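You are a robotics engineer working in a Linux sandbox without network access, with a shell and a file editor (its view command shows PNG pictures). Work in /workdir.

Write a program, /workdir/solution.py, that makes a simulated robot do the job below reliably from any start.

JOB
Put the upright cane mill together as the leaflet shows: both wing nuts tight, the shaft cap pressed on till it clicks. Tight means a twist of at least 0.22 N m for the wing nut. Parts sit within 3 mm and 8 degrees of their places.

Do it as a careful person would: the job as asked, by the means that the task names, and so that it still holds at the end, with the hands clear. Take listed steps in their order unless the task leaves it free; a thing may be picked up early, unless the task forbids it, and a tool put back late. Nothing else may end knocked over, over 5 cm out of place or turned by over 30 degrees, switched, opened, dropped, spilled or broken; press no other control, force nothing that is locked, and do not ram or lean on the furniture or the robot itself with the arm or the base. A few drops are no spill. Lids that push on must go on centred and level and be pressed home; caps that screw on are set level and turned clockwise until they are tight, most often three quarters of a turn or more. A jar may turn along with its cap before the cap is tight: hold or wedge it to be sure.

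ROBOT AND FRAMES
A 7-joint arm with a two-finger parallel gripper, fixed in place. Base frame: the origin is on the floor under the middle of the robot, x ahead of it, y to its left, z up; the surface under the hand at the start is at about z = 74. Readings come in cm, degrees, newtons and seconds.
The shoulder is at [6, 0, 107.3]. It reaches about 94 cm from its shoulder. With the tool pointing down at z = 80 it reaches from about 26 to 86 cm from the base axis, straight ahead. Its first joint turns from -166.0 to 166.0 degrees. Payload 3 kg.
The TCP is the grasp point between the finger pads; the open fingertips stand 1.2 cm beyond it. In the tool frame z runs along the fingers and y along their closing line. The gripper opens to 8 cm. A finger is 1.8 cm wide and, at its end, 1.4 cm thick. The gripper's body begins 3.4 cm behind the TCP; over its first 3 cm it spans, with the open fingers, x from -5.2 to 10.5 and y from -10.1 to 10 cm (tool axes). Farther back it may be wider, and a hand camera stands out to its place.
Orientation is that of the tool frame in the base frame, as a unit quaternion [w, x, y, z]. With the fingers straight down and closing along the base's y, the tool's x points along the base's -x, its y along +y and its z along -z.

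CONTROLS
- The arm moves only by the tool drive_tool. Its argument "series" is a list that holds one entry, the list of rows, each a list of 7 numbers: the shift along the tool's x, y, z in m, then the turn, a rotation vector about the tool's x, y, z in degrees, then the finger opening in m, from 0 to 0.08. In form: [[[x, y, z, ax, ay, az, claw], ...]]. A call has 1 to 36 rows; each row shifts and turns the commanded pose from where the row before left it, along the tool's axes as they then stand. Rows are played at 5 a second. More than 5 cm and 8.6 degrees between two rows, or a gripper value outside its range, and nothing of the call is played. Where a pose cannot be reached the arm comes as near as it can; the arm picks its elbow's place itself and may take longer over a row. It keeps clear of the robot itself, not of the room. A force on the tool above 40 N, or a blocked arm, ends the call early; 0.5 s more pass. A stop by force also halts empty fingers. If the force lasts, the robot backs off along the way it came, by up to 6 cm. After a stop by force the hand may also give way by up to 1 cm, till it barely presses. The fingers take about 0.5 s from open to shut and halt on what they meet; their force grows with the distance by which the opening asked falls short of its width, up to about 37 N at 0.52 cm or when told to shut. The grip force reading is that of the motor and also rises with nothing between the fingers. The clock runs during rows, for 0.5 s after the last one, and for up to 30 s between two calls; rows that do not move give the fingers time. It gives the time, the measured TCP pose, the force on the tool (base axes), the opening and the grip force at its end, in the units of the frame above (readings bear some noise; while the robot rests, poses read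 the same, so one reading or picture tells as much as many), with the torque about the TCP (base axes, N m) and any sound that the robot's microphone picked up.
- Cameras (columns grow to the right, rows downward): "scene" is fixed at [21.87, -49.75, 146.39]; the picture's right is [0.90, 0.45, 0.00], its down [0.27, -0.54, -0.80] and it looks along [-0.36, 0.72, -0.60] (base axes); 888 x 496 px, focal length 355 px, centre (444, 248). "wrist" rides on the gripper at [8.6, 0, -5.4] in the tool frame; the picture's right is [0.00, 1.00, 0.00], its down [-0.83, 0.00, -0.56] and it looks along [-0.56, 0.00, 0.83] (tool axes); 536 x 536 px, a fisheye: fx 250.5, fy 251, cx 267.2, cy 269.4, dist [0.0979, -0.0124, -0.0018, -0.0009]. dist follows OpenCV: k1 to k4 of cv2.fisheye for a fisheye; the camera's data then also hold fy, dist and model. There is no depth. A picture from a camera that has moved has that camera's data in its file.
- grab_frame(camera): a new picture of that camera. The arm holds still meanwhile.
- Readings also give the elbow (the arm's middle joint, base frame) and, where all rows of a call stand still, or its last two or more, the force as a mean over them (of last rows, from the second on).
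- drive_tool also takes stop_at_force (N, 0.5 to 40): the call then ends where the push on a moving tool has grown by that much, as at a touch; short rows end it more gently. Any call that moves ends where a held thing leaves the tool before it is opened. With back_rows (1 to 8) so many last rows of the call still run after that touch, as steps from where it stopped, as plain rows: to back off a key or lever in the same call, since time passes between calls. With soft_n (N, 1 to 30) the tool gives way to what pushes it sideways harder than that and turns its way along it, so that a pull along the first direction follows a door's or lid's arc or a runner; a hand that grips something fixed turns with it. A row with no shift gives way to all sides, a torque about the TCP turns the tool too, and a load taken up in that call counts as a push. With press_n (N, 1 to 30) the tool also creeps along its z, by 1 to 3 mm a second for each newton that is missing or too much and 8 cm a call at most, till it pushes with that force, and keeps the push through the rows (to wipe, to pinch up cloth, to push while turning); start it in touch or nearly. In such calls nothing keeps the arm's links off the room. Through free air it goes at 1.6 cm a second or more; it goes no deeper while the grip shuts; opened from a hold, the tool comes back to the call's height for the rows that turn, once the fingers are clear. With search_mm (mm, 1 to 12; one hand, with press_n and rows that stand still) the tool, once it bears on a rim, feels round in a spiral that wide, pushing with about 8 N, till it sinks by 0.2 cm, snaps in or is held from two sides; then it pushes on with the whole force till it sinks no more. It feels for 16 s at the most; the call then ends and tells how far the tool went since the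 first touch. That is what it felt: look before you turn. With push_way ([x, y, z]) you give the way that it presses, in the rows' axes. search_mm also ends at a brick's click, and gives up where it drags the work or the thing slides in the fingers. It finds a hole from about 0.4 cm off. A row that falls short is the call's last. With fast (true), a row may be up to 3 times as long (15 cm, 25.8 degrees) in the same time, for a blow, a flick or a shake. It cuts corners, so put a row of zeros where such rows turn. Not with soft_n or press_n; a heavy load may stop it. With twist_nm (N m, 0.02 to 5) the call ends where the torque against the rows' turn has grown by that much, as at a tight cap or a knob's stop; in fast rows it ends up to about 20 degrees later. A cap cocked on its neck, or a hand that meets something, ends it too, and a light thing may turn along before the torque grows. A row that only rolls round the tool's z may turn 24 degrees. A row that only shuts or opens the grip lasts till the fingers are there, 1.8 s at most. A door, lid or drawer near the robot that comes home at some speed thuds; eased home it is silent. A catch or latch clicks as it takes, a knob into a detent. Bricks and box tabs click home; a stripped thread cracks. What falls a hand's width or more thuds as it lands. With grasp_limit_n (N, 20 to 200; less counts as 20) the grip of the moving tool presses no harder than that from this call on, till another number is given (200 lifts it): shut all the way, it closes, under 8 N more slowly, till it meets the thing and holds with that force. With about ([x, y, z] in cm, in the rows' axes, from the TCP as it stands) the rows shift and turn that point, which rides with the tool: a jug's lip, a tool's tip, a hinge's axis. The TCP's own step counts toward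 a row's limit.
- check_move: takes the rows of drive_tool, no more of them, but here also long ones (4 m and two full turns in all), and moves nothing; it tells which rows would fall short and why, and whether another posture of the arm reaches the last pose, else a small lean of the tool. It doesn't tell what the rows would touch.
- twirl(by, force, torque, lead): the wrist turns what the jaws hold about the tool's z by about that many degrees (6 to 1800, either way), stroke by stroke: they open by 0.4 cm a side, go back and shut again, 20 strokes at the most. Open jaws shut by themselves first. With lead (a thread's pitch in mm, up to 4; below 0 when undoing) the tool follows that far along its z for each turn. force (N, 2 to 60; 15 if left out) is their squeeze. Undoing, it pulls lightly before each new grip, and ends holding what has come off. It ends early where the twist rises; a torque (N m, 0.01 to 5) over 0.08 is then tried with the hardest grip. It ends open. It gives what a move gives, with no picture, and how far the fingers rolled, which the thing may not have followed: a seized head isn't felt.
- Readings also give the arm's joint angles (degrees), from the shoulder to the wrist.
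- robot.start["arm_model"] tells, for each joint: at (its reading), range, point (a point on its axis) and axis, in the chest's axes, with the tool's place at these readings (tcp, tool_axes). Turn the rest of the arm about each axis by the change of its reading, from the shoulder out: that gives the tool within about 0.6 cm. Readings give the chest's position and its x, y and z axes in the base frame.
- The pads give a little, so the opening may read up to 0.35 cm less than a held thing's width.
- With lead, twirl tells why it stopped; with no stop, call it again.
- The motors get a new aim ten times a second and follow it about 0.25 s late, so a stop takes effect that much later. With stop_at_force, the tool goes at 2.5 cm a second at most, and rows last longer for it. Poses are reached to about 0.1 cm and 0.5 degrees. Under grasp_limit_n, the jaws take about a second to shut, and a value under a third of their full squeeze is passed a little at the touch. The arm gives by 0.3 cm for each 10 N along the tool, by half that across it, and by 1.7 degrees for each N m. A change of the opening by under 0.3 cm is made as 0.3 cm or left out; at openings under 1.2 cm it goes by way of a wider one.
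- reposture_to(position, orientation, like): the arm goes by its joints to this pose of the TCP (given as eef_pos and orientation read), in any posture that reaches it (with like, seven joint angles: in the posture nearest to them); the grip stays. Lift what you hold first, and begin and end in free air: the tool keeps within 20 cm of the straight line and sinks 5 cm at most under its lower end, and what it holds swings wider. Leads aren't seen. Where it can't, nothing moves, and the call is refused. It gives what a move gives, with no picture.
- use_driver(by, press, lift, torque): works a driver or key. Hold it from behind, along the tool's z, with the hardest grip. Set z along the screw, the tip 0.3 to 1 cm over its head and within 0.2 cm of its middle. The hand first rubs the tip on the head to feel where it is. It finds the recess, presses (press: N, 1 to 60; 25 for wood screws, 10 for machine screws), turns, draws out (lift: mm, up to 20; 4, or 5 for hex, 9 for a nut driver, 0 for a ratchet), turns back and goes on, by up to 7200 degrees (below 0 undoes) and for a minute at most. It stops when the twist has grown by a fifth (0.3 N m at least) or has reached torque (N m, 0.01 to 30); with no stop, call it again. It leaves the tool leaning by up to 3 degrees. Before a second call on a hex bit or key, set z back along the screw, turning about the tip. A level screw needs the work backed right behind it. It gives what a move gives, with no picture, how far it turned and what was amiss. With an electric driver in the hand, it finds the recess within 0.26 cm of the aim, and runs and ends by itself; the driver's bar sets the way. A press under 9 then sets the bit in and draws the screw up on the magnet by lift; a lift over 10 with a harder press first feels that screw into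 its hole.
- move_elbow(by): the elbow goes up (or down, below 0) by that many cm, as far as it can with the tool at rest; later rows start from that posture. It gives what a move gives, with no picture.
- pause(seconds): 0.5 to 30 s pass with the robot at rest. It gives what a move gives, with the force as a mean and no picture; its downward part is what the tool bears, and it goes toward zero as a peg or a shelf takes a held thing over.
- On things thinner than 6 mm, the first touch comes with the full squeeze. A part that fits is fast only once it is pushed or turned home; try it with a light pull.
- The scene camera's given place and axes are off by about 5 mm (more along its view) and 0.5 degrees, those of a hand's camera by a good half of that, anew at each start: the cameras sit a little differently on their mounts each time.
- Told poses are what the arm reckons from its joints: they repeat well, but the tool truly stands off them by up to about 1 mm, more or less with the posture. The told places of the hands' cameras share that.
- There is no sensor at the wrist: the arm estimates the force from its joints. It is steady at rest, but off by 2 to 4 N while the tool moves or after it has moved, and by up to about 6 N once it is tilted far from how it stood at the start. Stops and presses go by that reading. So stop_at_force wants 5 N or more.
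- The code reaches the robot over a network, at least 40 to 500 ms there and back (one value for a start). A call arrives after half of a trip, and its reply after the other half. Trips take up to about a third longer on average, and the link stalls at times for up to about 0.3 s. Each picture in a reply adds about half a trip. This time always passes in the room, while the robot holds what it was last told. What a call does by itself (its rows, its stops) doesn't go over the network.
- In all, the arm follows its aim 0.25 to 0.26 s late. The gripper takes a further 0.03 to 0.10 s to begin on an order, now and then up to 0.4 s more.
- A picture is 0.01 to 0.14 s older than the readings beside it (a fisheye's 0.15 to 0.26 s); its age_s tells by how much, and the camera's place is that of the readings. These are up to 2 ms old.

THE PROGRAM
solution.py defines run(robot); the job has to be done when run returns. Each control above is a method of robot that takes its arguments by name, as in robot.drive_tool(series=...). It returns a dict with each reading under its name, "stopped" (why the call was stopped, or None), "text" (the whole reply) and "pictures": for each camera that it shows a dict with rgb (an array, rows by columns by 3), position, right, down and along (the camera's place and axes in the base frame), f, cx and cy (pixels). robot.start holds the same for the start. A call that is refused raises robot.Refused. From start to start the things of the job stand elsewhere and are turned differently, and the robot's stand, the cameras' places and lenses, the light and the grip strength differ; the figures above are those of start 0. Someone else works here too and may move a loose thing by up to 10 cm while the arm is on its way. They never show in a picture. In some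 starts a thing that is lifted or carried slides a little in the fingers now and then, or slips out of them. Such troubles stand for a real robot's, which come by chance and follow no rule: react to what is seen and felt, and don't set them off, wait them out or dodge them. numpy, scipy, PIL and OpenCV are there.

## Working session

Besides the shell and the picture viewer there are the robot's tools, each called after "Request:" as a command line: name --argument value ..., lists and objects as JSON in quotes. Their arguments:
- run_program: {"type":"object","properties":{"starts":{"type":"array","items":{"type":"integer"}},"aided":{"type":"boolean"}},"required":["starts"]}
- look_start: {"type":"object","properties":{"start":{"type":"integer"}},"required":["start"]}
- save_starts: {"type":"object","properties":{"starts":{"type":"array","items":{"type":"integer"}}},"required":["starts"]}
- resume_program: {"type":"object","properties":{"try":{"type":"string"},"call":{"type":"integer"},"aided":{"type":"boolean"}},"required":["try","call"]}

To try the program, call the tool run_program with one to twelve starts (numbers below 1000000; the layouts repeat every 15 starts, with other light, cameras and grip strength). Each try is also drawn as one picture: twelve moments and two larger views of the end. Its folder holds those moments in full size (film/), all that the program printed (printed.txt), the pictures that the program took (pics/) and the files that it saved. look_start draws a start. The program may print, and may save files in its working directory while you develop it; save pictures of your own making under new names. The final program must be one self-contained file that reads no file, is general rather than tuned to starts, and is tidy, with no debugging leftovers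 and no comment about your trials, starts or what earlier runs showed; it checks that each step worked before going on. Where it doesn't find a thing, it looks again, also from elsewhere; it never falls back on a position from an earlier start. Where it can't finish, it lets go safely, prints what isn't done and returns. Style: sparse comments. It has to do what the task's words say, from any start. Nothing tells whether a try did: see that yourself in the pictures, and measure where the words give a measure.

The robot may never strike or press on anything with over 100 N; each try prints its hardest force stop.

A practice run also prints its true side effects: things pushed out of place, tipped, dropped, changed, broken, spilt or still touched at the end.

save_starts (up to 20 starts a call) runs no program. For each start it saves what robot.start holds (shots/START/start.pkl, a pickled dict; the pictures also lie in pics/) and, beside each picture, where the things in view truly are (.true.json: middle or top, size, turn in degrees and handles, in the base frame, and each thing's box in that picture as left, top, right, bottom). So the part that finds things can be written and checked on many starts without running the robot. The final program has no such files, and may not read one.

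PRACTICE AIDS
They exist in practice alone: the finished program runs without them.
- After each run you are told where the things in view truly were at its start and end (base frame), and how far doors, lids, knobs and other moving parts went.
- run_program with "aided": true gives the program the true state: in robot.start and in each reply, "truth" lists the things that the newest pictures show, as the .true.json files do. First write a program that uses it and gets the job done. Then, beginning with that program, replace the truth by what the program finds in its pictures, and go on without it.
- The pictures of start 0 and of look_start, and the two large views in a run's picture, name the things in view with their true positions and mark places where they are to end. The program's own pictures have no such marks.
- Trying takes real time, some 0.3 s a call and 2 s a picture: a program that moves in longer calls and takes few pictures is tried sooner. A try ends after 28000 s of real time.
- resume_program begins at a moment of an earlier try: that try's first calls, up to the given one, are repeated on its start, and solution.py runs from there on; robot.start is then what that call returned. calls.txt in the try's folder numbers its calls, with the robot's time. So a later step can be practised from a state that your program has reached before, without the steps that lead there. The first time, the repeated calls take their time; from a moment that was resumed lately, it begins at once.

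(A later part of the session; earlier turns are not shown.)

```bash
cd /workdir && cat src/e_arm.py src/f_plan.py src/g_grasps.py
```

```text
# ---------------------------------------------------------------- the arm

class Trouble(Exception):
    """A step did not go as planned."""


class Kinematics:
    """Works on whole batches of joint angles or poses."""

    def __init__(self, start):
        model, chest = start['arm_model'], np.array(start['chest position'])
        self.home, self.limits = np.array(model['at']), np.array(model['range'])
        self.points, self.axes = np.array(model['point']) + chest, unit(model['axis'])
        self.tool = shift(model['tcp'] + chest)
        self.tool[:3, :3] = Rotation.from_matrix(np.transpose(model['tool_axes'])).as_matrix()
        self.shoulder = self.points[0]

    def forward(self, joints):
        """Tool poses, and the points and axes of the joints."""
        T = np.tile(np.eye(4), (len(joints), 1, 1))
        points, axes = [], []
        for point, axis, angles in zip(self.points, self.axes, (joints - self.home).T):
            points.append(T[:, :3, :3] @ point + T[:, :3, 3])
            axes.append(T[:, :3, :3] @ axis)
            step = np.tile(np.eye(4), (len(joints), 1, 1))
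            step[:, :3, :3] = Rotation.from_rotvec(angles[:, None] * axis, degrees=True).as_matrix()
            step[:, :3, 3] = point - step[:, :3, :3] @ point
            T = T @ step
        return T @ self.tool, np.stack(points, 1), np.stack(axes, 1)

    def inverse(self, poses, seed=None):
        """Joint angles for the poses, and how awkward each is (inf: out of reach)."""
        poses = np.asarray(poses)
        if seed is None:
            away = poses[:, :2, 3] - self.shoulder[:2]
            azimuth = np.degrees(np.arctan2(away[:, 1], away[:, 0]))
            upright = poses[:, :3, 1] - poses[:, 2:3, 1] * (poses[:, :3, 2] - UP) / (poses[:, 2:3, 2] - 1.0001)
            yaw = np.degrees(np.arctan2(-upright[:, 0], upright[:, 1]))
            joints = np.tile([0.0, 30, 0, 95, 0, 55, 0], (len(poses), 1))
            joints[:, 0], joints[:, 6] = azimuth, wrap(azimuth - yaw + 45) - 45
        else:
            joints = np.array(np.broadcast_to(seed, (len(poses), 7)), float)
        low, high = self.limits.T + [[4], [-4]]
        low[3] = 30
        for k in range(45):
            T, points, axes = self.forward(joints)
            turn = Rotation.from_matrix(poses[:, :3, :3] @ T[:, :3, :3].transpose(0, 2, 1)).as_rotvec()
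            error = np.hstack([poses[:, :3, 3] - T[:, :3, 3], 25 * turn])
            J = np.concatenate([np.cross(axes, T[:, None, :3, 3] - points), 25 * axes], 2).transpose(0, 2, 1)
            ease = np.zeros_like(joints)
            if k < 35:
                ease[:, 2] = -0.1 * joints[:, 2]
                ease += 0.3 * (np.clip(joints, low + 15, high - 15) - joints)
            ease = np.radians(ease)
            rest = error - (J @ ease[..., None])[..., 0]
            gram = J @ J.transpose(0, 2, 1) + 4 * np.eye(6)
            step = np.degrees(ease + (J.transpose(0, 2, 1) @ np.linalg.solve(gram, rest[..., None]))[..., 0])
            step /= np.maximum(1, np.abs(step).max(1, keepdims=True) / 12)
            joints = np.clip(joints + step, low, high)
        room = np.minimum(joints - low, high - joints)
        strain = (np.clip(1 - room / 20, 0, 1) ** 2).sum(1) * 2 + np.clip(1 - joints[:, 5] / 20, 0, 2)
        strain += 0.3 * (joints[:, 2] / 45) ** 2 + np.clip(np.abs(joints[:, 4]) / 25 - 3.2, 0, 2)
        return joints, np.where(np.linalg.norm(error, axis=1) < 0.15, strain, np.inf)

    def solve(self, poses):
        """Like inverse, but tries other wrist postures where the first one is awkward."""
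        joints, strain = self.inverse(poses)
        for twist in (-80, 80, -145, 145):
            again = np.flatnonzero((strain > 1) & (poses[:, 2, 2] > -0.8))
            if len(again):
                seed = np.tile([0.0, 30, 0, 110, twist, 65, 0], (len(again), 1))
                wrist = poses[again, :2, 3] - 20 * poses[again, :2, 2] - self.shoulder[:2]
                seed[:, 0] = np.degrees(np.arctan2(wrist[:, 1], wrist[:, 0]))
                roll = (np.linalg.inv(self.forward(seed)[0]) @ poses[again])
                seed[:, 6] = wrap(np.degrees(np.arctan2(roll[:, 1, 0] - roll[:, 0, 1], roll[:, 0, 0] + roll[:, 1, 1])) + 45) - 45
                other, cost = self.inverse(poses[again], seed)
                better = cost < strain[again]
                joints[again[better]], strain[again[better]] = other[better], cost[better]
        return joints, strain

    def links(self, joints):
        """Centres of balls that hold the wrist and the forearm."""
        _, (points,), (axes,) = self.forward(joints[None])
        places = [(0, -2.5), (0, 2.5), (0, 7.5), (0.15, 0), (0.15, 7), (0.3, 5.5), (0.45, 2), (0.6, 0)]
        return points[4] + np.array(places) @ [points[3] - points[4], axes[5]]


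def eased(count):
    t = np.arange(1, count + 1) / count
    return t if count < 3 else 0.5 * t + 0.25 * (1 - np.cos(np.pi * t))


class Arm:
    def __init__(self, robot, start):
        self.robot, self.kin, self.heard = robot, Kinematics(start), ''
        self.read(start)
        self.claw = self.opening
        self.mounts = [inv(self.tool) @ camera_pose(start['pictures']['wrist'])]
        self.told_mount = self.mount = self.mounts[0]
        self.tone = None

    def read(self, reply):
        w, x, y, z = reply['orientation']
        self.tool = shift(reply['eef_pos'])
        self.tool[:3, :3] = Rotation.from_quat([x, y, z, w]).as_matrix()
        self.joints, self.opening = np.array(reply['joint angles']), reply['grip_width']
        self.force, self.torque = np.array(reply['contact_force']), np.array(reply['torque'])
        self.stopped, self.text = reply['stopped'], reply['text']
        self.heard += ''.join(line for line in self.text.split('\n') if line.startswith('heard'))

    def look(self):
        picture = self.robot.grab_frame(camera='wrist')['pictures']['wrist']
        self.mounts.append(inv(self.tool) @ camera_pose(picture))
        return View(picture, self, self.opening)

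    def average_mount(self):
        """Takes the noise of the pose readings out of the camera's told place on the tool."""
        mean = shift(np.mean([T[:3, 3] for T in self.mounts], 0))
        mean[:3, :3] = Rotation.from_matrix([T[:3, :3] for T in self.mounts]).mean().as_matrix()
        self.told_mount = self.mount = mean

    def play(self, poses, claw=None, **options):
        """Drives through the poses and tells whether it got to the end."""
        self.claw = float(np.clip(self.claw if claw is None else claw, 0, 8))
        rows = []
        for A, B in zip([self.tool, *poses], poses):
            step = inv(A) @ B
            rows.append([*map(float, np.round([*step[:3, 3] / 100, *rotvec(step)], 7)), self.claw / 100])
        for i in range(0, len(rows), 36):
            try:
                self.read(self.robot.drive_tool(series=[rows[i:i + 36]], **options))
            except self.robot.Refused as refusal:
                raise Trouble(f'a move was refused: {refusal}')
            if self.stopped:
                return False
        return True

    @staticmethod
    def segment(A, B, stride=4.0, swing=8.0):
        rows = max(gap(A, B) / stride, angle_between(A, B) / swing)
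        return [between(A, B, t) for t in eased(int(rows * 1.35) + 1)]

    def line(self, T, stride=4.0, swing=8.0, rest=0, **options):
        return self.play(self.segment(self.tool, T, stride, swing) + [T] * rest, **options)

    def follow(self, path, stride=3.6, swing=7.0, rest=1, **options):
        """Drives along the poses at an even pace, gently at both ends."""
        path = [*path, path[-1]]
        steps = [max(gap(A, B) / stride, angle_between(A, B) / swing, 1e-3)
                 for A, B in zip(path, path[1:])]
        marks = np.concatenate([[0], np.cumsum(steps)])
        count = int(marks[-1]) + 3
        pace = np.minimum(1, (np.minimum(np.arange(count), np.arange(count)[::-1]) + 1) / 3)
        poses = []
        for at in np.cumsum(pace) / pace.sum() * marks[-1]:
            k = min(np.searchsorted(marks, at, 'right') - 1, len(steps) - 1)
            poses.append(between(path[k], path[k + 1], (at - marks[k]) / steps[k]))
        return self.play(poses + [path[-1]] * rest, **options)

    def settle(self, T, within=0.035, tries=4):
        """Small corrections against the friction of the joints."""
        for k in range(tries):
            turn = angle_between(self.tool, T)
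            if flat_gap(self.tool, T) < within and gap(self.tool, T) < 3 * within and turn < 0.8:
                break
            goal = between(self.tool, T, 1.0 if k == 0 or gap(self.tool, T) > 0.3 else 0.7)
            if turn < 0.5:
                goal[:3, :3] = self.tool[:3, :3]
            if not self.line(goal, 1.5):
                return False
        return gap(self.tool, T) < 0.3

    def raise_elbow(self):
        try:
            self.read(self.robot.move_elbow(by=30))
        except self.robot.Refused as refusal:
            raise Trouble(f'a move was refused: {refusal}')

    def grip(self, opening, **options):
        self.play([self.tool], opening, **options)

    def roll(self, angle, **options):
        count = int(abs(angle) / 20) + 1
        return self.play([self.tool @ rz(angle * (k + 1) / count) for k in range(count)], **options)


# ---------------------------------------------------------------- planning

LINK_RADIUS = 6.3


class Solids:
    """Distances from many points to several convex bodies at once."""

    def __init__(self, shape):
        self.planes = np.vstack([np.c_[s.normals, s.offsets] for s in shape.solids]).astype(np.float32)
        self.ends = np.cumsum([0] + [len(s.offsets) for s in shape.solids])
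        self.corners = np.vstack([s.corners for s in shape.solids])

    def distance(self, points):
        if not len(points):
            return np.inf
        d = self.planes[:, :3] @ points.T.astype(np.float32) + self.planes[:, 3:]
        return float(min(d[a:b].max(0).min() for a, b in zip(self.ends, self.ends[1:])))


HAND_SOLIDS, FINGER_SOLIDS = Solids(HAND), Solids(FINGER)


class Obstacles:
    def __init__(self, things, table):
        self.table = table
        self.points = np.vstack([np.zeros((0, 3))] + [apply(T, shape.points) for shape, T in things])

    def near(self, T, radius=38.0):
        out = Obstacles([], self.table)
        out.points = self.points[np.linalg.norm(self.points[:, :2] - T[:2, 3], axis=1) < radius]
        return out

    def room(self, tool, opening, solid=False):
        """Clearances of the hand's body and of the fingers; solid counts the gap between the fingers as filled."""
        local = apply(inv(tool), self.points)
        local = local[(np.abs(local - [2.5, 0, -12]) < [12, 15, 18]).all(1)]
        body = min(HAND_SOLIDS.distance(local), apply(tool, HAND_SOLIDS.corners)[:, 2].min() - self.table)
        local[:, 1] = np.maximum(np.abs(local[:, 1]) - opening / 2, 1.2 if solid else -9)
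        fingers = FINGER_SOLIDS.distance(local[(np.abs(local - [0, 1, -1]) < [4, 5, 6]).all(1)])
        tips = min(apply(T, FINGER_SOLIDS.corners)[:, 2].min() for T in finger_poses(tool, opening)) - self.table
        return body, fingers if tips > 0.25 else min(fingers, 3 * tips - 0.1)

    def room_for_links(self, centres):
        room = centres[:, 2].min() - self.table
        if len(self.points):
            room = min(room, np.linalg.norm(self.points[::3, None] - centres, axis=2).min())
        return room - LINK_RADIUS

    def gap_to(self, shape, T):
        local = apply(inv(T), self.points)
        local = local[((local > shape.points.min(0) - 3) & (local < shape.points.max(0) + 3)).all(1)]
        return shape.distance(local).min() if len(local) else 3.0

    def room_for_part(self, shape, T):
        return min(self.gap_to(shape, T), apply(T, shape.points)[:, 2].min() - self.table)


def tightness(body, fingers):
    if body < 0.25 or fingers < 0.08:
        return np.inf
    return 3 * max(0.0, 1 - body / 1.5) ** 2 + 1.5 * max(0.0, 1 - fingers / 0.6) ** 2


class Stances:
    """Rates tool poses that are come at from straight above; equal poses are rated once."""

    def __init__(self, kin, obstacles, poses, openings, spare=0.0):
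        self.kin, self.obstacles, self.spare = kin, obstacles, spare
        keys = np.c_[np.round(np.reshape(poses, (len(poses), -1)), 2) + 0.0, openings]
        _, first, self.index = np.unique(keys, axis=0, return_index=True, return_inverse=True)
        self.poses, self.openings = np.array(poses)[first], np.array(openings)[first]
        self.angles, self.bounds = kin.solve(self.poses)
        self.rated = np.zeros(len(first), bool)

    @property
    def costs(self):
        """Exact for the rated poses, at most that for the others."""
        return self.bounds[self.index]

    def joints(self, i):
        return self.angles[self.index[i]]

    def rate(self, i):
        """Tells whether there was anything new to work out."""
        k = self.index[i]
        if self.rated[k]:
            return False
        self.rated[k] = True
        near = self.obstacles.near(self.poses[k])
        room = np.array([near.room_for_links(self.kin.links(self.angles[k])), np.inf])
        for height in (0, 1.5, 3, 5, 8, 12, 17):
            if np.isfinite(tightness(*room)):
                room = np.minimum(room, np.subtract(near.room(raised(self.poses[k], height), self.openings[k]), self.spare))
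        self.bounds[k] += tightness(*room)
        return True


def cheapest(costs, *legs):
    """The index of the cheapest choice and its cost; a leg is (stances, the stance of each choice)."""
    while True:
        total = costs + sum(stances.costs[which] for stances, which in legs)
        i = int(np.argmin(total))
        if not np.isfinite(total[i]) or not any(stances.rate(which[i]) for stances, which in legs):
            return i, total[i]


def handiest(costs, stances, count):
    """The indices of the few cheapest stances."""
    costs, found = costs.astype(float), []
    while len(found) < count and np.isfinite((choice := cheapest(costs, (stances, np.arange(len(costs)))))[1]):
        found.append(choice[0])
        costs[choice[0]] = np.inf
    return found


def ladder(kin, T, joints, top):
    """Poses and joints straight up from T, drawn in toward the shoulder where the reach runs out."""
    inward = unit((kin.shoulder - T[:3, 3]) * [1, 1, 0])
    rises, pulls = np.arange(3.0, max(top - T[2, 3], 4), 3.0), (0, 0.7, 1.5, 3, 5, 8, 12)
    poses = [shift(UP * rise + inward * pull) @ T for rise in rises for pull in pulls]
    angles, strain = kin.inverse(poses, joints)
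    if np.isinf(strain[:len(pulls)]).all():
        angles, strain = kin.solve(np.array(poses))
    rungs, least = [(T, joints)], 0
    for k in range(len(rises)):
        fine = [i for i in range(least, len(pulls)) if np.isfinite(strain[k * len(pulls) + i])]
        if not fine:
            break
        least = fine[0]
        rungs.append((poses[k * len(pulls) + least], angles[k * len(pulls) + least]))
    return rungs


def route(kin, obstacles, start, goal, opening, load=None, margin=2.5):
    """Tool poses that lead up, across and down again; start and goal are (pose, joints)."""
    up, down = (ladder(kin, *end, obstacles.table + 56) for end in (start, goal))
    best = (-np.inf, None)
    for height in np.arange(max(start[0][2, 3], goal[0][2, 3]), obstacles.table + 58, 3.0):
        a, b = ([rung for rung in rungs if rung[0][2, 3] < height + 1.5] for rungs in (up, down))
        count = int(max(gap(a[-1][0], b[-1][0]) / 2.5, np.abs(a[-1][1] - b[-1][1]).max() / 6)) + 2
        joints = np.linspace(a[-1][1], b[-1][1], count)
        across = kin.forward(joints)[0]
        room = np.inf
        for T, q in zip(across, joints):
            near = obstacles.near(T)
            room = min(room, *near.room(T, opening, True), near.room_for_links(kin.links(q)) + 1.5)
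            if load:
                room = min(room, near.room_for_part(load[0], T @ load[1]))
            if room <= best[0]:
                break
        if room > best[0]:
            best = (room, [rung[0] for rung in a] + list(across[1:-1]) + [rung[0] for rung in b[::-1]])
        if room >= margin:
            break
    if best[0] < 0.5:
        raise Trouble('no free way for the hand')
    return best[1]


# ---------------------------------------------------------------- ways to hold the parts

Grasp = collections.namedtuple('Grasp', 'tool width opening cost rough', defaults=[False])
PAD = 0.91
RELEASE = 0.7
HANDLE = (14.75, 0, 7.0)
PITCHES = (0, 10, 20, 30, 40, -10, -20, -30, -40)


def hold(at, pitch=0.0, turn=0.0):
    """A tool pose in a part's frame with the pads' middle at that point; a pitch over 0 lowers the camera's side."""
    return shift(at) @ rz(turn) @ ry(-pitch) @ TOOL_DOWN @ shift(0, 0, -0.3)


def pad_drop(pitch):
    return PAD * (abs(np.cos(np.radians(pitch))) + abs(np.sin(np.radians(pitch))))


def pitch_cost(pitch):
    return abs(pitch) / 25


def grasps_above(floor, width, turns, pitches=PITCHES, at=(0, 0), play=1.2, cost=0.0):
    """Grasps whose pads stay above the height floor."""
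    return [Grasp(hold([*at, floor + pad_drop(pitch)], pitch, turn), width, min(8.0, width + play), cost + pitch_cost(pitch))
            for pitch in pitches for turn in turns]


ROUND, FLATS = np.arange(0, 360, 15), np.arange(30, 360, 60)


def wing_grasps(T):
    """Grasps across the wing tips of a nut that lies on them; the pads reach down to the table."""
    grasps, tip = [], apply(T, [0, 0, 1.78])
    floor = apply(T, SHAPES['nut'].points)[:, 2].min()
    for pitch, turn in ((-38, 0), (-45, 0), (-31, 0), (30, 180), (0, 0), (0, 180), (-20, 0), (20, 180), (20, 0), (-20, 180)):
        tool = hold([0, 0, 0], pitch, heading(T[:3, 2]) + turn)
        corner = apply(tool, [0.92 * np.sign(pitch), 0, 1.22])
        tool = shift([*tip[:2], floor + 0.12] - corner) @ tool
        grasps.append(Grasp(inv(T) @ tool, 4.3, 5.6, 0.3 * (pitch != -38)))
    return grasps


def lying_grasps(thing):
    """Grasps across the drum or the shaft of a roller that does not stand."""
    turn = heading(thing.pose[2, :3]) + 180
    places = [(z, 4.86, opening, range(54, 127, 6), abs(z - 5.6) / 3 + (7.5 - opening) / 2)
              for z in (5.0, 5.8, 6.6) for opening in (7.5, 6.0)]
    if thing.kind == 'short':
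        places.append((9.3, 1.67, 3.4, range(30, 61, 6), 0.3))
    places += [(9.0, 1.67, 3.4, range(84, 127, 6), 3.0), (11.0, 1.38, 3.2, range(78, 127, 6), 4.5)]
    return [Grasp(hold([0, 0, z], side * pitch, turn + 90 * (1 - side)), width, opening, cost + pitch / 100)
            for z, width, opening, pitches, cost in places for pitch in pitches for side in (1, -1)]


def pinches(nut):
    """Rough grasps along the axis of a lying nut, good enough to move it on the table."""
    points, grasps = apply(nut.pose, nut.shape.points), []
    for side, skew in itertools.product((90, 270), (0, 10, -10, 20, -20)):
        turn = heading(nut.pose[:3, 2]) + side + skew
        along, across, _ = apply(rz(-turn), points - nut.core).T
        across = across[np.abs(along) < PAD]
        middle, width = nut.core + toward(turn + 90) * (across.max() + across.min()) / 2, np.ptp(across)
        for pitch in (0, 15, 30, -15, -30, -45):
            tool = hold([*middle[:2], points[:, 2].min() + 0.15 + pad_drop(pitch)], pitch, turn)
            grasps.append(Grasp(inv(nut.pose) @ tool, width, width + 1.0, 0.9 + pitch_cost(pitch) / 2 + (skew / 15) ** 2, True))
    return grasps


def pivots(thing, axis):
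    """Rough grasps that close along a level axis, so that the thing can be turned about it."""
    grasps, centre = [], apply(thing.pose, HANDLE) if thing.kind == 'crank' else thing.core
    for turn, pitch, aside, back in itertools.product((90, 270), (-55, -45, -35, -20, 0, 20, 30), (0, 0.5, -0.5), (0, 0.55)):
        tool = inv(thing.pose) @ hold(centre, pitch, heading(axis) + turn) @ shift(aside, 0, -back)
        x, y, z = apply(inv(tool), thing.shape.points).T
        width = np.ptp(y[np.maximum(np.abs(x), np.abs(z - 0.3)) < PAD])
        grasps.append(Grasp(tool, width, width + 1.2, pitch_cost(pitch) / 3 + abs(aside) + back / 2, True))
    return grasps


def snatches(thing):
    """Rough grasps with a level closing line, for a thing that lies anyhow; the two pads should face each other's touch."""
    points, own, grasps = apply(thing.pose, thing.shape.points), Obstacles([(thing.shape, thing.pose)], -np.inf), []
    rises = np.arange(-0.3, min(points[:, 2].max() - thing.core[2], 3) + 0.3, 0.4)
    for turn, pitch, rise, aside in itertools.product(range(0, 180, 12), (0, 25, -25, 50, -50), rises, (0, 0.6, -0.6)):
        tool = hold(thing.core + UP * rise + toward(turn) * aside, pitch, turn)
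        x, y, z = apply(inv(tool), points).T
        out = np.maximum(np.abs(x), np.abs(z - 0.3)) - PAD
        if (out < -0.15).sum() > 8:
            low, high = y[out < -0.15].min(), y[out < -0.15].max()
            width, slope = high - low, np.ptp(y[out < 0.3]) - (high - low)
            left, right = (np.c_[x, z][(out < -0.15) & (np.abs(y - side) < 0.06)] for side in (low, high))
            skew, tool = cKDTree(left).query(right)[0].min() / max(width, 0.1), tool @ shift(0, (low + high) / 2, 0)
            opening = width + slope + 0.9
            if slope < 0.25 and skew < 0.4 and 0.6 < width < 6.6 and min(
                    own.room(raised(tool, height), opening)[1] for height in (0, 1, 2)) > 0.15:
                cost = 1 + 6 * skew + 6 * slope + pitch_cost(pitch) / 3 + (abs(aside) + abs(rise)) / 2
                grasps += [Grasp(inv(thing.pose) @ tool @ rz(side), width, opening, cost, True) for side in (0, 180)]
    return grasps


def presses(thing):
    """Poses in which the shut fingertips rest on top of a thing."""
    points = apply(thing.pose, thing.shape.points)
    top = points[points[:, 2] > points[:, 2].max() - 0.15].mean(0)
    if thing.kind == 'plate':
        top += 2.55 * thing.pose[:3, 0]
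    grasps = []
    for turn, pitch, aside in itertools.product(ROUND, (0, 15, -15, 30, -30), (0, 0.4, -0.4)):
        tool = hold([0, 0, 0], pitch, turn)
        edge = apply(tool, [0.92 * np.sign(pitch) if pitch else aside, 0, 1.22])
        if not (pitch and aside):
            grasps.append(Grasp(inv(thing.pose) @ shift(top - edge) @ tool, 0.0, 0.0, 0.5 * abs(aside) + 2 * pitch_cost(pitch)))
    return grasps


def grasps_for(thing):
    kind = thing.kind
    if kind == 'bush':
        return grasps_above(1.55, 2.96, ROUND)
    if kind == 'gear':
        return grasps_above(1.35, 2.6, FLATS, play=1.4) + grasps_above(1.35, 2.96, FLATS - 30, cost=0.3)
    if kind == 'cap':
        return grasps_above(0.35, 2.25, ROUND)
    if kind == 'plate':
        return [grasp for x in (0, 1, 2, 3.2, -1, -2, -3.2)
                for grasp in grasps_above(0.15, 4.64, (0, 180), at=(x, 0), cost=abs(x) / 2)]
    if kind == 'crank':
        return grasps_above(2.0, 1.75, (0, 180), at=(6.5, 0), play=2.0)
    if kind == 'nut':
        return wing_grasps(thing.pose) if tilt_of(thing.pose) > 45 else grasps_above(0.9, 4.3, (90, 270))
    if thing.lying:
        return lying_grasps(thing)
    return grasps_above(8.75, 1.55, FLATS, play=2.0) if kind == 'short' else grasps_above(12.85, 1.1, FLATS, play=2.4)


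def rough_grasps(thing):
    return grasps_for(thing) + (pinches(thing) if thing.kind == 'nut' and tilt_of(thing.pose) > 45 else [])
```

```bash
cd /workdir && cat src/d_find.py
```

```text
# ---------------------------------------------------------------- finding the things

def rests(*tilts):
    return tuple((rest if isinstance(rest, tuple) else (rest, 0),) for rest in tilts)


# A rest is a tilt about x and a roll about y. Rests come in groups that are tried together, the usual one first.
Look = collections.namedtuple('Look', 'colours core size rests period')
ROLLER_RESTS = rests(0, 90) + tuple(tuple((tilt, 0) for tilt in range(low, low + 20, 4)) for low in (6, 26, 46, 66))
LOOKS = {'frame': Look(('green', 'print'), (0, 0, 3), 6.0, rests(0), 360),
         'leaflet': Look(('print', 'steel', 'green', 'black', 'bronze', 'red'), (0, 4, 5), 10.0, rests(0), 360),
         'rack': Look(('bronze', 'black', 'print'), (0, 0, 2.6), 6.0, rests(0), 360),
         'crank': Look(('red', 'bronze'), (6.5, 0, 2.9), 3.5, rests(0, (0, 9.9), 90, -90), 360),
         'plate': Look(('green',), (0, 0, 0.7), 6.0, rests(0), 180),
         'gear': Look(('black', 'steel'), (0, 0, 1.1), 1.5, rests(0, 180, 90), 180),
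         'bush': Look(('bronze', 'black', 'red'), (0, 0, 1.4), 0.9, rests(0, 180, 90, 70), 0),
         'cap': Look(('black', 'steel'), (0, 0, 1.0), 0.7, rests(0, 180, 90), 0),
         'long': Look(('steel', 'black'), (0, 0, 5), 1.6, ROLLER_RESTS, 60),
         'short': Look(('steel', 'black'), (0, 0, 5), 1.6, ROLLER_RESTS, 60),
         'nut': Look(('steel',), (0, 0, 1.2), 0.9, rests(117, 0, (97.6, 13.1), (97.6, -13.1)), 180)}
ROLLERS, FIXTURES = ('long', 'short'), ('frame', 'leaflet', 'rack')
BITS = {'green': 1, 'bronze': 2, 'red': 4, 'black': 8, 'steel': 16, 'table': 32, 'print': 64, 'any': 128}
CELL = 0.4


class Thing:
    def __init__(self, kind, pose, score=0.0, share=0.0):
        self.kind, self.shape, self.pose, self.score, self.share = kind, SHAPES[kind], pose, score, share
        self.first_pose, self.seated, self.tight, self.failures = pose, False, False, []

    @property
    def core(self):
        return apply(self.pose, LOOKS[self.kind].core)

    @property
    def level(self):
        """Whether it rests squarely on one of its sides."""
        usual = (117, 97.4, 0) if self.kind == 'nut' else (0,) if self.kind in ROLLERS else (0, 180)
        return any(abs(tilt_of(self.pose) - tilt) < 0.5 for tilt in usual)

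    @property
    def lying(self):
        return self.kind != 'nut' and tilt_of(self.pose) > 40

    @property
    def sure(self):
        usual = abs(tilt_of(self.pose) - LOOKS[self.kind].rests[0][0][0]) < 3
        return usual and self.score > (1.35 if LOOKS[self.kind].colours[0] == 'steel' else 1.05)


def best_of(things):
    return max(filter(None, things), key=lambda thing: thing.score, default=None)


def ramp(x, zero, one):
    return np.clip((x - zero) / (one - zero), 0, 1)


def tones(view):
    """Redness, blueness and brightness on a log scale."""
    red, green, blue = np.log(cv2.GaussianBlur(view.rgb.astype(np.float32), (0, 0), 0.8) + 6).transpose(2, 0, 1)
    return np.dstack([red - green, blue - green, (red + green + blue) / 3])


def table_tone(views):
    """The commonest bright colour under the camera."""
    disc = np.vstack([ring(r, 8 * r) for r in range(2, 30)])
    found = []
    for view in views:
        points = disc + [*view.eye[:2], TABLE]
        found.append(view.sample(view.project(points[view.sees(points)]), tones(view)))
    found = np.vstack(found)
    found = found[found[:, 2] > np.percentile(found[:, 2], 40), :2]
    counts, reds, blues = np.histogram2d(*found.T, 100, [(-0.5, 0.5), (-0.7, 0.3)])
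    i, j = np.unravel_index(ndimage.gaussian_filter(counts, 1.5).argmax(), counts.shape)
    return np.median(found[np.linalg.norm(found - [reds[i], blues[j]], axis=1) < 0.06], 0)


def closed(image, pixels):
    return cv2.morphologyEx(image, cv2.MORPH_CLOSE, np.ones((pixels, pixels)))


def colours(view):
    """How well each pixel agrees with each colour, from 0 to 255."""
    if view.colours is None:
        red, blue, light = (tones(view) - [*view.rig.tone, 0]).astype(np.float32).transpose(2, 0, 1)
        plain = light[(np.abs(red) < 0.06) & (np.abs(blue) < 0.06) & (light > 4.2)]
        light = light - (np.median(plain) if len(plain) else 5.0)
        cool = blue - 0.15 * np.maximum(light, -1)
        detail = ramp(np.abs(light - cv2.GaussianBlur(light, (0, 0), 1.6)), 0.015, 0.04)
        found = {'green': ramp(red, -0.15, -0.3) * ramp(blue, 0.2, 0.1),
                 'bronze': ramp(blue - 0.1 * light, -0.1, -0.25) * ramp(red, -0.05, 0.05),
                 'red': ramp(red + 0.5 * blue, 0.4, 0.65),
                 'black': ramp(light, -0.7, -1.1) * ramp(blue, -0.1, 0.03) * ramp(np.abs(red), 0.35, 0.2)}
        dull = 1 - cv2.dilate(np.max([*found.values(), ramp(light, -0.7, -1)], 0), np.ones((7, 7)))
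        mirroring = 0.8 * dull * cv2.erode(closed(detail, 7), np.ones((3, 3)))
        found['steel'] = np.maximum(mirroring, ramp(cool, 0.03, 0.09) * ramp(np.abs(red + 0.03), 0.25, 0.15) * ramp(light, -1.6, -1.1))
        found['table'] = ramp(np.abs(cool), 0.09, 0.05) * ramp(np.abs(red), 0.13, 0.08) * ramp(light, -1, -0.7)
        found['print'] = closed(detail, 17)
        view.colours = {name: np.round(255 * shown).astype(np.uint8) for name, shown in found.items()}
    return view.colours


def silhouette(view, shape, T):
    mask = np.zeros(view.rgb.shape[:2], np.uint8)
    faces = np.vstack([solid.faces for solid in shape.solids])
    t = np.arange(4)[:, None] / 4
    rims = (faces[:, :, None] * (1 - t) + np.roll(faces, -1, 1)[:, :, None] * t).reshape(len(faces), -1, 3)
    for rim in np.round(view.project(apply(T, rims))).astype(np.int32):
        cv2.fillPoly(mask, [rim], 1)
    return mask


def grown(mask, pixels):
    kernel = cv2.getStructuringElement(cv2.MORPH_ELLIPSE, (2 * abs(pixels) + 1,) * 2)
    return (cv2.dilate if pixels > 0 else cv2.erode)(mask.astype(np.uint8), kernel) > 0


@functools.lru_cache(None)
def resting(kind, tilt, roll=0):
    """The pose on the floor z = 0 with the thing's core over the origin."""
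    T = ry(roll) @ rx(tilt) @ shift(-np.array(LOOKS[kind].core))
    return raised(T, -apply(T, SHAPES[kind].corners)[:, 2].min())


@functools.lru_cache(None)
def probes(kind):
    """Points of a thing that show its colour, and points beside it that do not."""
    shape, inside, beside = SHAPES[kind], SHAPES[kind].points, np.zeros((0, 3))
    if kind == 'leaflet':
        card = np.array([(x, y, 0) for x in range(-24, 25, 4) for y in (-4, -2, 2, 5, 9, 14)])
        points, on = np.maximum(apply(rx(62), card), [-99, -99, 0]), (np.abs(card[:, 0]) < 21) & (card[:, 1] > 0)
        return points[on], points[~on]
    if kind in ('frame', 'rack', 'plate'):
        level = np.mgrid[-15:15.1:1.5, -12:12.1:1.5, 0:1].reshape(3, -1).T + UP * 0.8 * LOOKS[kind].core[2]
        distance = shape.distance(level)
        return level[(distance < 0) & (shape.distance(level * [1.3, 1.3, 1]) > -0.1)], level[(distance > 0.6) & (distance < 2.6)]
    if kind in ('long', 'short'):
        axis = np.arange(0.5, 17, 0.6)[:, None] * UP
        drum = np.vstack([ring(2.0, 8, z) for z in (2.4, 5, 7.5)])
        return np.vstack([drum, axis[shape.distance(axis) < 0]]), axis[shape.distance(axis) > 0.5]
    if kind == 'crank':
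        inside = inside[(inside[:, 2] < 3.4) & (inside[:, 0] < 13)]
    inside = inside[np.random.default_rng(0).permutation(len(inside))[:60]]
    return inside + 0.12 * unit(LOOKS[kind].core - inside), beside


def best_views(views, point, blockers=(), count=4):
    """The nearest pictures that show a point."""
    ranked = sorted(views, key=lambda view: np.linalg.norm(view.eye - point)
                    + 100 * (not view.sees(point[None])[0]) + 15 * (not view.sees(point[None], blockers)[0]))
    return ranked[:count]


def longness(T, views, blockers):
    """Over 0 where a roller's shaft goes on past the tip of a short one."""
    return (edge_share(SHAPES['long'], T, views, blockers, ('tip wall', 'tipend', 'drive side'))
            - edge_share(SHAPES['short'], T, views, blockers, ('tipend',)))


def refit(thing, views, blockers, doubt=0.25):
    """Fits a thing anew to close pictures, its turn too; doubt is how far off it may be. Gives the edges' share."""
    kind, shape, T, core = thing.kind, thing.shape, thing.pose, LOOKS[thing.kind].core
    turning = 0 if thing.level and not LOOKS[kind].period else 12 if LOOKS[kind].size < 2 else 1.5
    lean = 0 if thing.level else 1
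    T = align(shape, T, views, (doubt, doubt, 0.1 * lean, 10 * doubt * lean, 10 * doubt * lean, turning), blockers, pivot=core)
    freedom = (1, 1, 0.2 * lean, 0.3 * lean, 0.3 * lean, turning / 12)
    T, share = fit(shape, T, views, freedom, (3, 2, 1.5), blockers, pivot=core)
    if kind == 'gear' or kind in ROLLERS:
        turns = np.arange(7) * 360 / TEETH if kind == 'gear' else np.arange(-30, 30, 5)
        T = T @ rz(max(turns, key=lambda turn: edge_share(shape, T @ rz(turn), views, blockers, ('hex', 'drive'))))
    thing.pose = T
    return share


class Scan:
    """What a set of pictures says about the colours in space, given the things already known."""

    def __init__(self, views, cells, allowed):
        """cells is a grid of points on the table; things are looked for over the allowed ones."""
        self.views, self.cells, self.allowed, self.trust = views, cells, allowed, {}
        for view in views:
            pixels = np.mgrid[1.5:view.rgb.shape[0]:4, 1.5:view.rgb.shape[1]:4][::-1].transpose(1, 2, 0)
            seen = view.sees((view.eye + 60 * view.rays(pixels)).reshape(-1, 3)).reshape(pixels.shape[:2])
            nearness = np.clip(38 / np.linalg.norm(view.on_level(pixels, TABLE) - view.eye, axis=-1), 0.6, 1.7) ** 2
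            self.trust[view] = (grown(seen, -2) * nearness).astype(np.float32)
        self.known, self.marks = [], {view: np.zeros(view.rgb.shape[:2], np.uint8) for view in views}
        self.colour, self.layers = None, {}

    def add(self, kind, T):
        """Marks the pixels that a thing explains: those of its own colours, and its blurred outline."""
        bits = sum(BITS[colour] for colour in LOOKS[kind].colours)
        self.known, self.marks, self.layers = self.known + [(SHAPES[kind], T)], dict(self.marks), {}
        for view in self.views:
            mask = silhouette(view, SHAPES[kind], T)
            outer, inner = grown(mask, 3), grown(mask, -2)
            self.marks[view] = self.marks[view] | outer * np.uint8(bits + BITS['any']) | (outer & ~inner) * np.uint8(BITS['steel'])

    def layer(self, view, colour):
        """The colour and its weight in one picture."""
        if colour != self.colour:
            self.colour, self.layers = colour, {}
        if view not in self.layers:
            shown, marks = colours(view)[colour] / np.float32(255), self.marks[view]
            weight = cv2.resize(self.trust[view], marks.shape[::-1]) * (marks & BITS[colour] == 0)
            weight *= np.where(marks > 0, np.maximum(shown, 0.1), 1)
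            self.layers[view] = (1e4 * np.dstack([shown * weight, weight])).astype(np.uint16)
        return self.layers[view]

    def evidence(self, colour, points, views):
        """From 1 where all pictures show the colour to 0 where none does."""
        total = sum(view.sample(view.project(points), self.layer(view, colour)) / np.float32(1e4) for view in views)
        return (total[..., 0] + 0.09) / (total[..., 1] + 0.3)

    def level(self, colour, height):
        return self.evidence(colour, (self.cells + UP * height).astype(np.float32), self.views)

    def table_outline(self):
        top = ndimage.binary_opening((self.level('table', 0) > 0.65) & self.allowed, iterations=3)
        labels, _ = ndimage.label(top)
        sizes = np.bincount(labels[top], minlength=2)
        return self.cells[sizes[labels] > 0.15 * sizes.max()]

    def spot(self, kind, floor, allowed):
        """Where most of the thing's colour is left unexplained."""
        look = LOOKS[kind]
        heights = {round(apply(resting(kind, *rest), look.core)[2] / 1.3) * 1.3 for group in look.rests for rest in group}
        seen = allowed * np.max([ndimage.gaussian_filter(
            ramp(self.level(look.colours[0], floor + height), 0.35, 1) * self.allowed,
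            look.size / CELL) for height in heights], 0)
        return self.cells.reshape(-1, 3)[seen.argmax()] + UP * floor if seen.max() > 0.02 else None

    def match(self, kind, poses, views):
        inside, beside = probes(kind)
        points = apply_all(poses, np.vstack([inside, beside]))
        if LOOKS[kind].size < 1.55:
            around = ring(np.hypot(*inside[:, :2].T).max() + 1.2, 16)
            points = np.hstack([points, (poses @ [*LOOKS[kind].core, 1])[:, None, :3] + around])
        seen = self.evidence(LOOKS[kind].colours[0], points, views)
        return (seen[:, :len(inside)].sum(1) - seen[:, len(inside):].sum(1)) / len(inside)

    def guess(self, kind, spot, group, yaws, views):
        """The pose near a spot that covers most of the thing's colour."""
        look, random, count = LOOKS[kind], np.random.default_rng(0), 240
        ways = np.array([resting(kind, *rest) for rest in group])
        spread = np.array([0.6 * look.size, 0.6 * look.size, 25, len(ways) / 3])
        tries = np.c_[random.normal(0, spread[0], (count, 2)), random.uniform(*yaws, count), random.uniform(0, len(ways), count)]
        for shrink in (0.6, 0.35, 0.2, 0.1, 0):
            poses = np.tile(np.eye(4), (count, 1, 1))
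            poses[:, :3, :3] = Rotation.from_rotvec(tries[:, 2:3] * UP, degrees=True).as_matrix()
            poses[:, :3, 3] = spot + np.c_[tries[:, :2], np.zeros(count)]
            poses = poses @ ways[np.clip(tries[:, 3].astype(int), 0, len(ways) - 1)]
            order = np.argsort(-self.match(kind, poses, views))
            tries = np.repeat(tries[order[:count // 20]], 20, 0) + random.normal(0, 1, (count, 4)) * spread * shrink
        return poses[order[0]]

    def overlap(self, kind, T):
        """How deep a thing would reach into the known ones or the table; below 0 it would float."""
        points = apply(T, SHAPES[kind].points[::2])
        return max([TABLE - points[:, 2].min()] + [-shape.distance(apply(inv(at), points)).min() for shape, at in self.known
                                                   if shape is not SHAPES['leaflet'] and gap(at, T) < 32])

    def judge(self, kind, T, share, views):
        """A thing at that pose, scored by its colour, its edges and how well it would rest and show there."""
        score = self.match(kind, T[None], views)[0] + share
        if kind in ROLLERS:
            score += longness(T, views, self.known) * (0.4 if kind == 'long' else -0.4)
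        if kind not in FIXTURES:
            shown = sorted(view.sees(apply(T, probes(kind)[0]), self.known).mean() for view in views)[-2:]
            score -= ramp(abs(self.overlap(kind, T)), 0.4, 0.9) + 0.6 * ramp(np.mean(shown), 0.45, 0.1)
        return Thing(kind, T, score, share)

    def explain(self, kind, spot):
        """The best way for this kind of thing to rest on a level floor at the spot."""
        look, found = LOOKS[kind], []
        views = best_views(self.views, spot + UP * 2, self.known, 5 if look.size < 3 else 7)
        for group in look.rests:
            for yaws in ((0, 90), (90, 180), (180, 270), (270, 360)) if look.size > 3 else ((0, 180), (180, 360)):
                lean = 0.3 * (len(group) > 1)
                T, share = fit(SHAPES[kind], self.guess(kind, spot, group, yaws, views), views, (1, 1, lean, lean, lean, 0.5),
                               (5, 3, 2) if look.size < 3 else (8, 5, 3, 2), self.known, pivot=look.core)
                found.append(self.judge(kind, T, share, views))
                found[-1].score += 0.08 * (group == look.rests[0])
            if best_of(found).score > 1.45:
                break
        return best_of(found)

    def aloft(self, kind, heights):
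        """The point in space that shows most of the thing's colour unexplained, or None."""
        look = LOOKS[kind]
        seen = np.array([ramp(self.level(look.colours[0], height), 0.35, 1) * self.allowed for height in heights])
        seen = ndimage.gaussian_filter(seen, np.array([1 / (heights[1] - heights[0]), 1 / CELL, 1 / CELL]) * min(look.size, 2))
        k, i, j = np.unravel_index(seen.argmax(), seen.shape)
        return self.cells[i, j] + UP * heights[k] if seen.max() > 0.05 else None

    def anyhow(self, kind, point):
        """The best way for this kind of thing to hang or lean near a point in space."""
        look, shape, random = LOOKS[kind], SHAPES[kind], np.random.default_rng(0)
        views, turns = best_views(self.views, point, self.known, 3), Rotation.random(160, random_state=0)
        places, found = np.tile(point, (len(turns), 1)), []
        for shrink in (1, 0.7, 0.4, 0.2):
            tried = np.repeat(places, 12, 0) + random.normal(0, 0.4 * look.size * shrink, (12 * len(turns), 3))
            turned = Rotation.from_rotvec(random.normal(0, 0.3 * shrink * (look.size > 1.55), tried.shape)) * turns[np.arange(len(tried)) // 12]
            poses = np.tile(np.eye(4), (len(tried), 1, 1))
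            poses[:, :3, :3], poses[:, :3, 3] = turned.as_matrix(), tried - turned.apply(look.core)
            scores = self.match(kind, poses, views)
            best = scores.reshape(-1, 12).argmax(1) + np.arange(0, len(tried), 12)
            places, turns = tried[best], turned[best]
        for T in poses[best[np.argsort(-scores[best])[:100 if look.size < 1.55 else 20]]]:
            found.append(fit(shape, T, views, (1, 1, 1, 1.5, 1.5, 1.5), (7, 5, 3), self.known, pivot=look.core))
        found = sorted(found, key=lambda pair: -pair[1] - 0.5 * self.match(kind, pair[0][None], views)[0])[:6]
        return best_of(self.polish(kind, T) for T, _ in found)

    def polish(self, kind, T):
        look, views = LOOKS[kind], best_views(self.views, apply(T, LOOKS[kind].core), self.known)
        T = align(SHAPES[kind], T, views, (0.2, 0.2, 0.2, *[8 / max(look.size, 1)] * 3), self.known, pivot=look.core)
        return self.judge(kind, *fit(SHAPES[kind], T, views, FREE, (3, 2, 2), self.known, pivot=look.core), views)

    def on_axis(self, kind, place, rise):
        """The best way for this kind of thing to stand in a place or up to that far over it."""
        look, found = LOOKS[kind], []
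        views = best_views(self.views, apply(place, look.core), self.known)
        for height, turn in itertools.product(np.arange(0, rise + 0.5, 0.8), range(0, 180, 20) if kind == 'nut' else (0, 12)):
            T, share = fit(SHAPES[kind], raised(place, height) @ rz(turn), views, (0.2, 0.2, 0.5, 0, 0, 0.7), blockers=self.known)
            found.append(Thing(kind, T, self.match(kind, T[None], views)[0] + share + 0.08 * (height == 0), share))
        return best_of(found)

    def search(self, kinds, floor=0.0):
        """The likeliest things of one kind, or rollers of both; some may be missing."""
        before, allowed, found = (self.known, self.marks), self.allowed.copy(), []
        for _ in range(len(kinds) + 4):
            spot = self.spot(kinds[0], floor, allowed)
            if spot is None or sum(best_of(ways.values()).score > 1.35 for ways in found) == len(kinds):
                break
            ways = {kind: self.explain(kind, spot) for kind in set(kinds)}
            best = best_of(ways.values())
            allowed &= np.linalg.norm((self.cells - spot)[..., :2], axis=-1) > LOOKS[best.kind].size + 1
            if best.score > 0.8:
                found.append(ways)
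                self.add(best.kind, best.pose)
        (self.known, self.marks), self.layers = before, {}
        found = sorted(found, key=lambda ways: -best_of(ways.values()).score)[:len(kinds)]
        things = max(([ways[kind] for ways, kind in zip(found, order)] for order in set(itertools.permutations(kinds))),
                     key=lambda things: sum(thing.score for thing in things))
        for thing in things:
            self.add(thing.kind, thing.pose)
        return things
```

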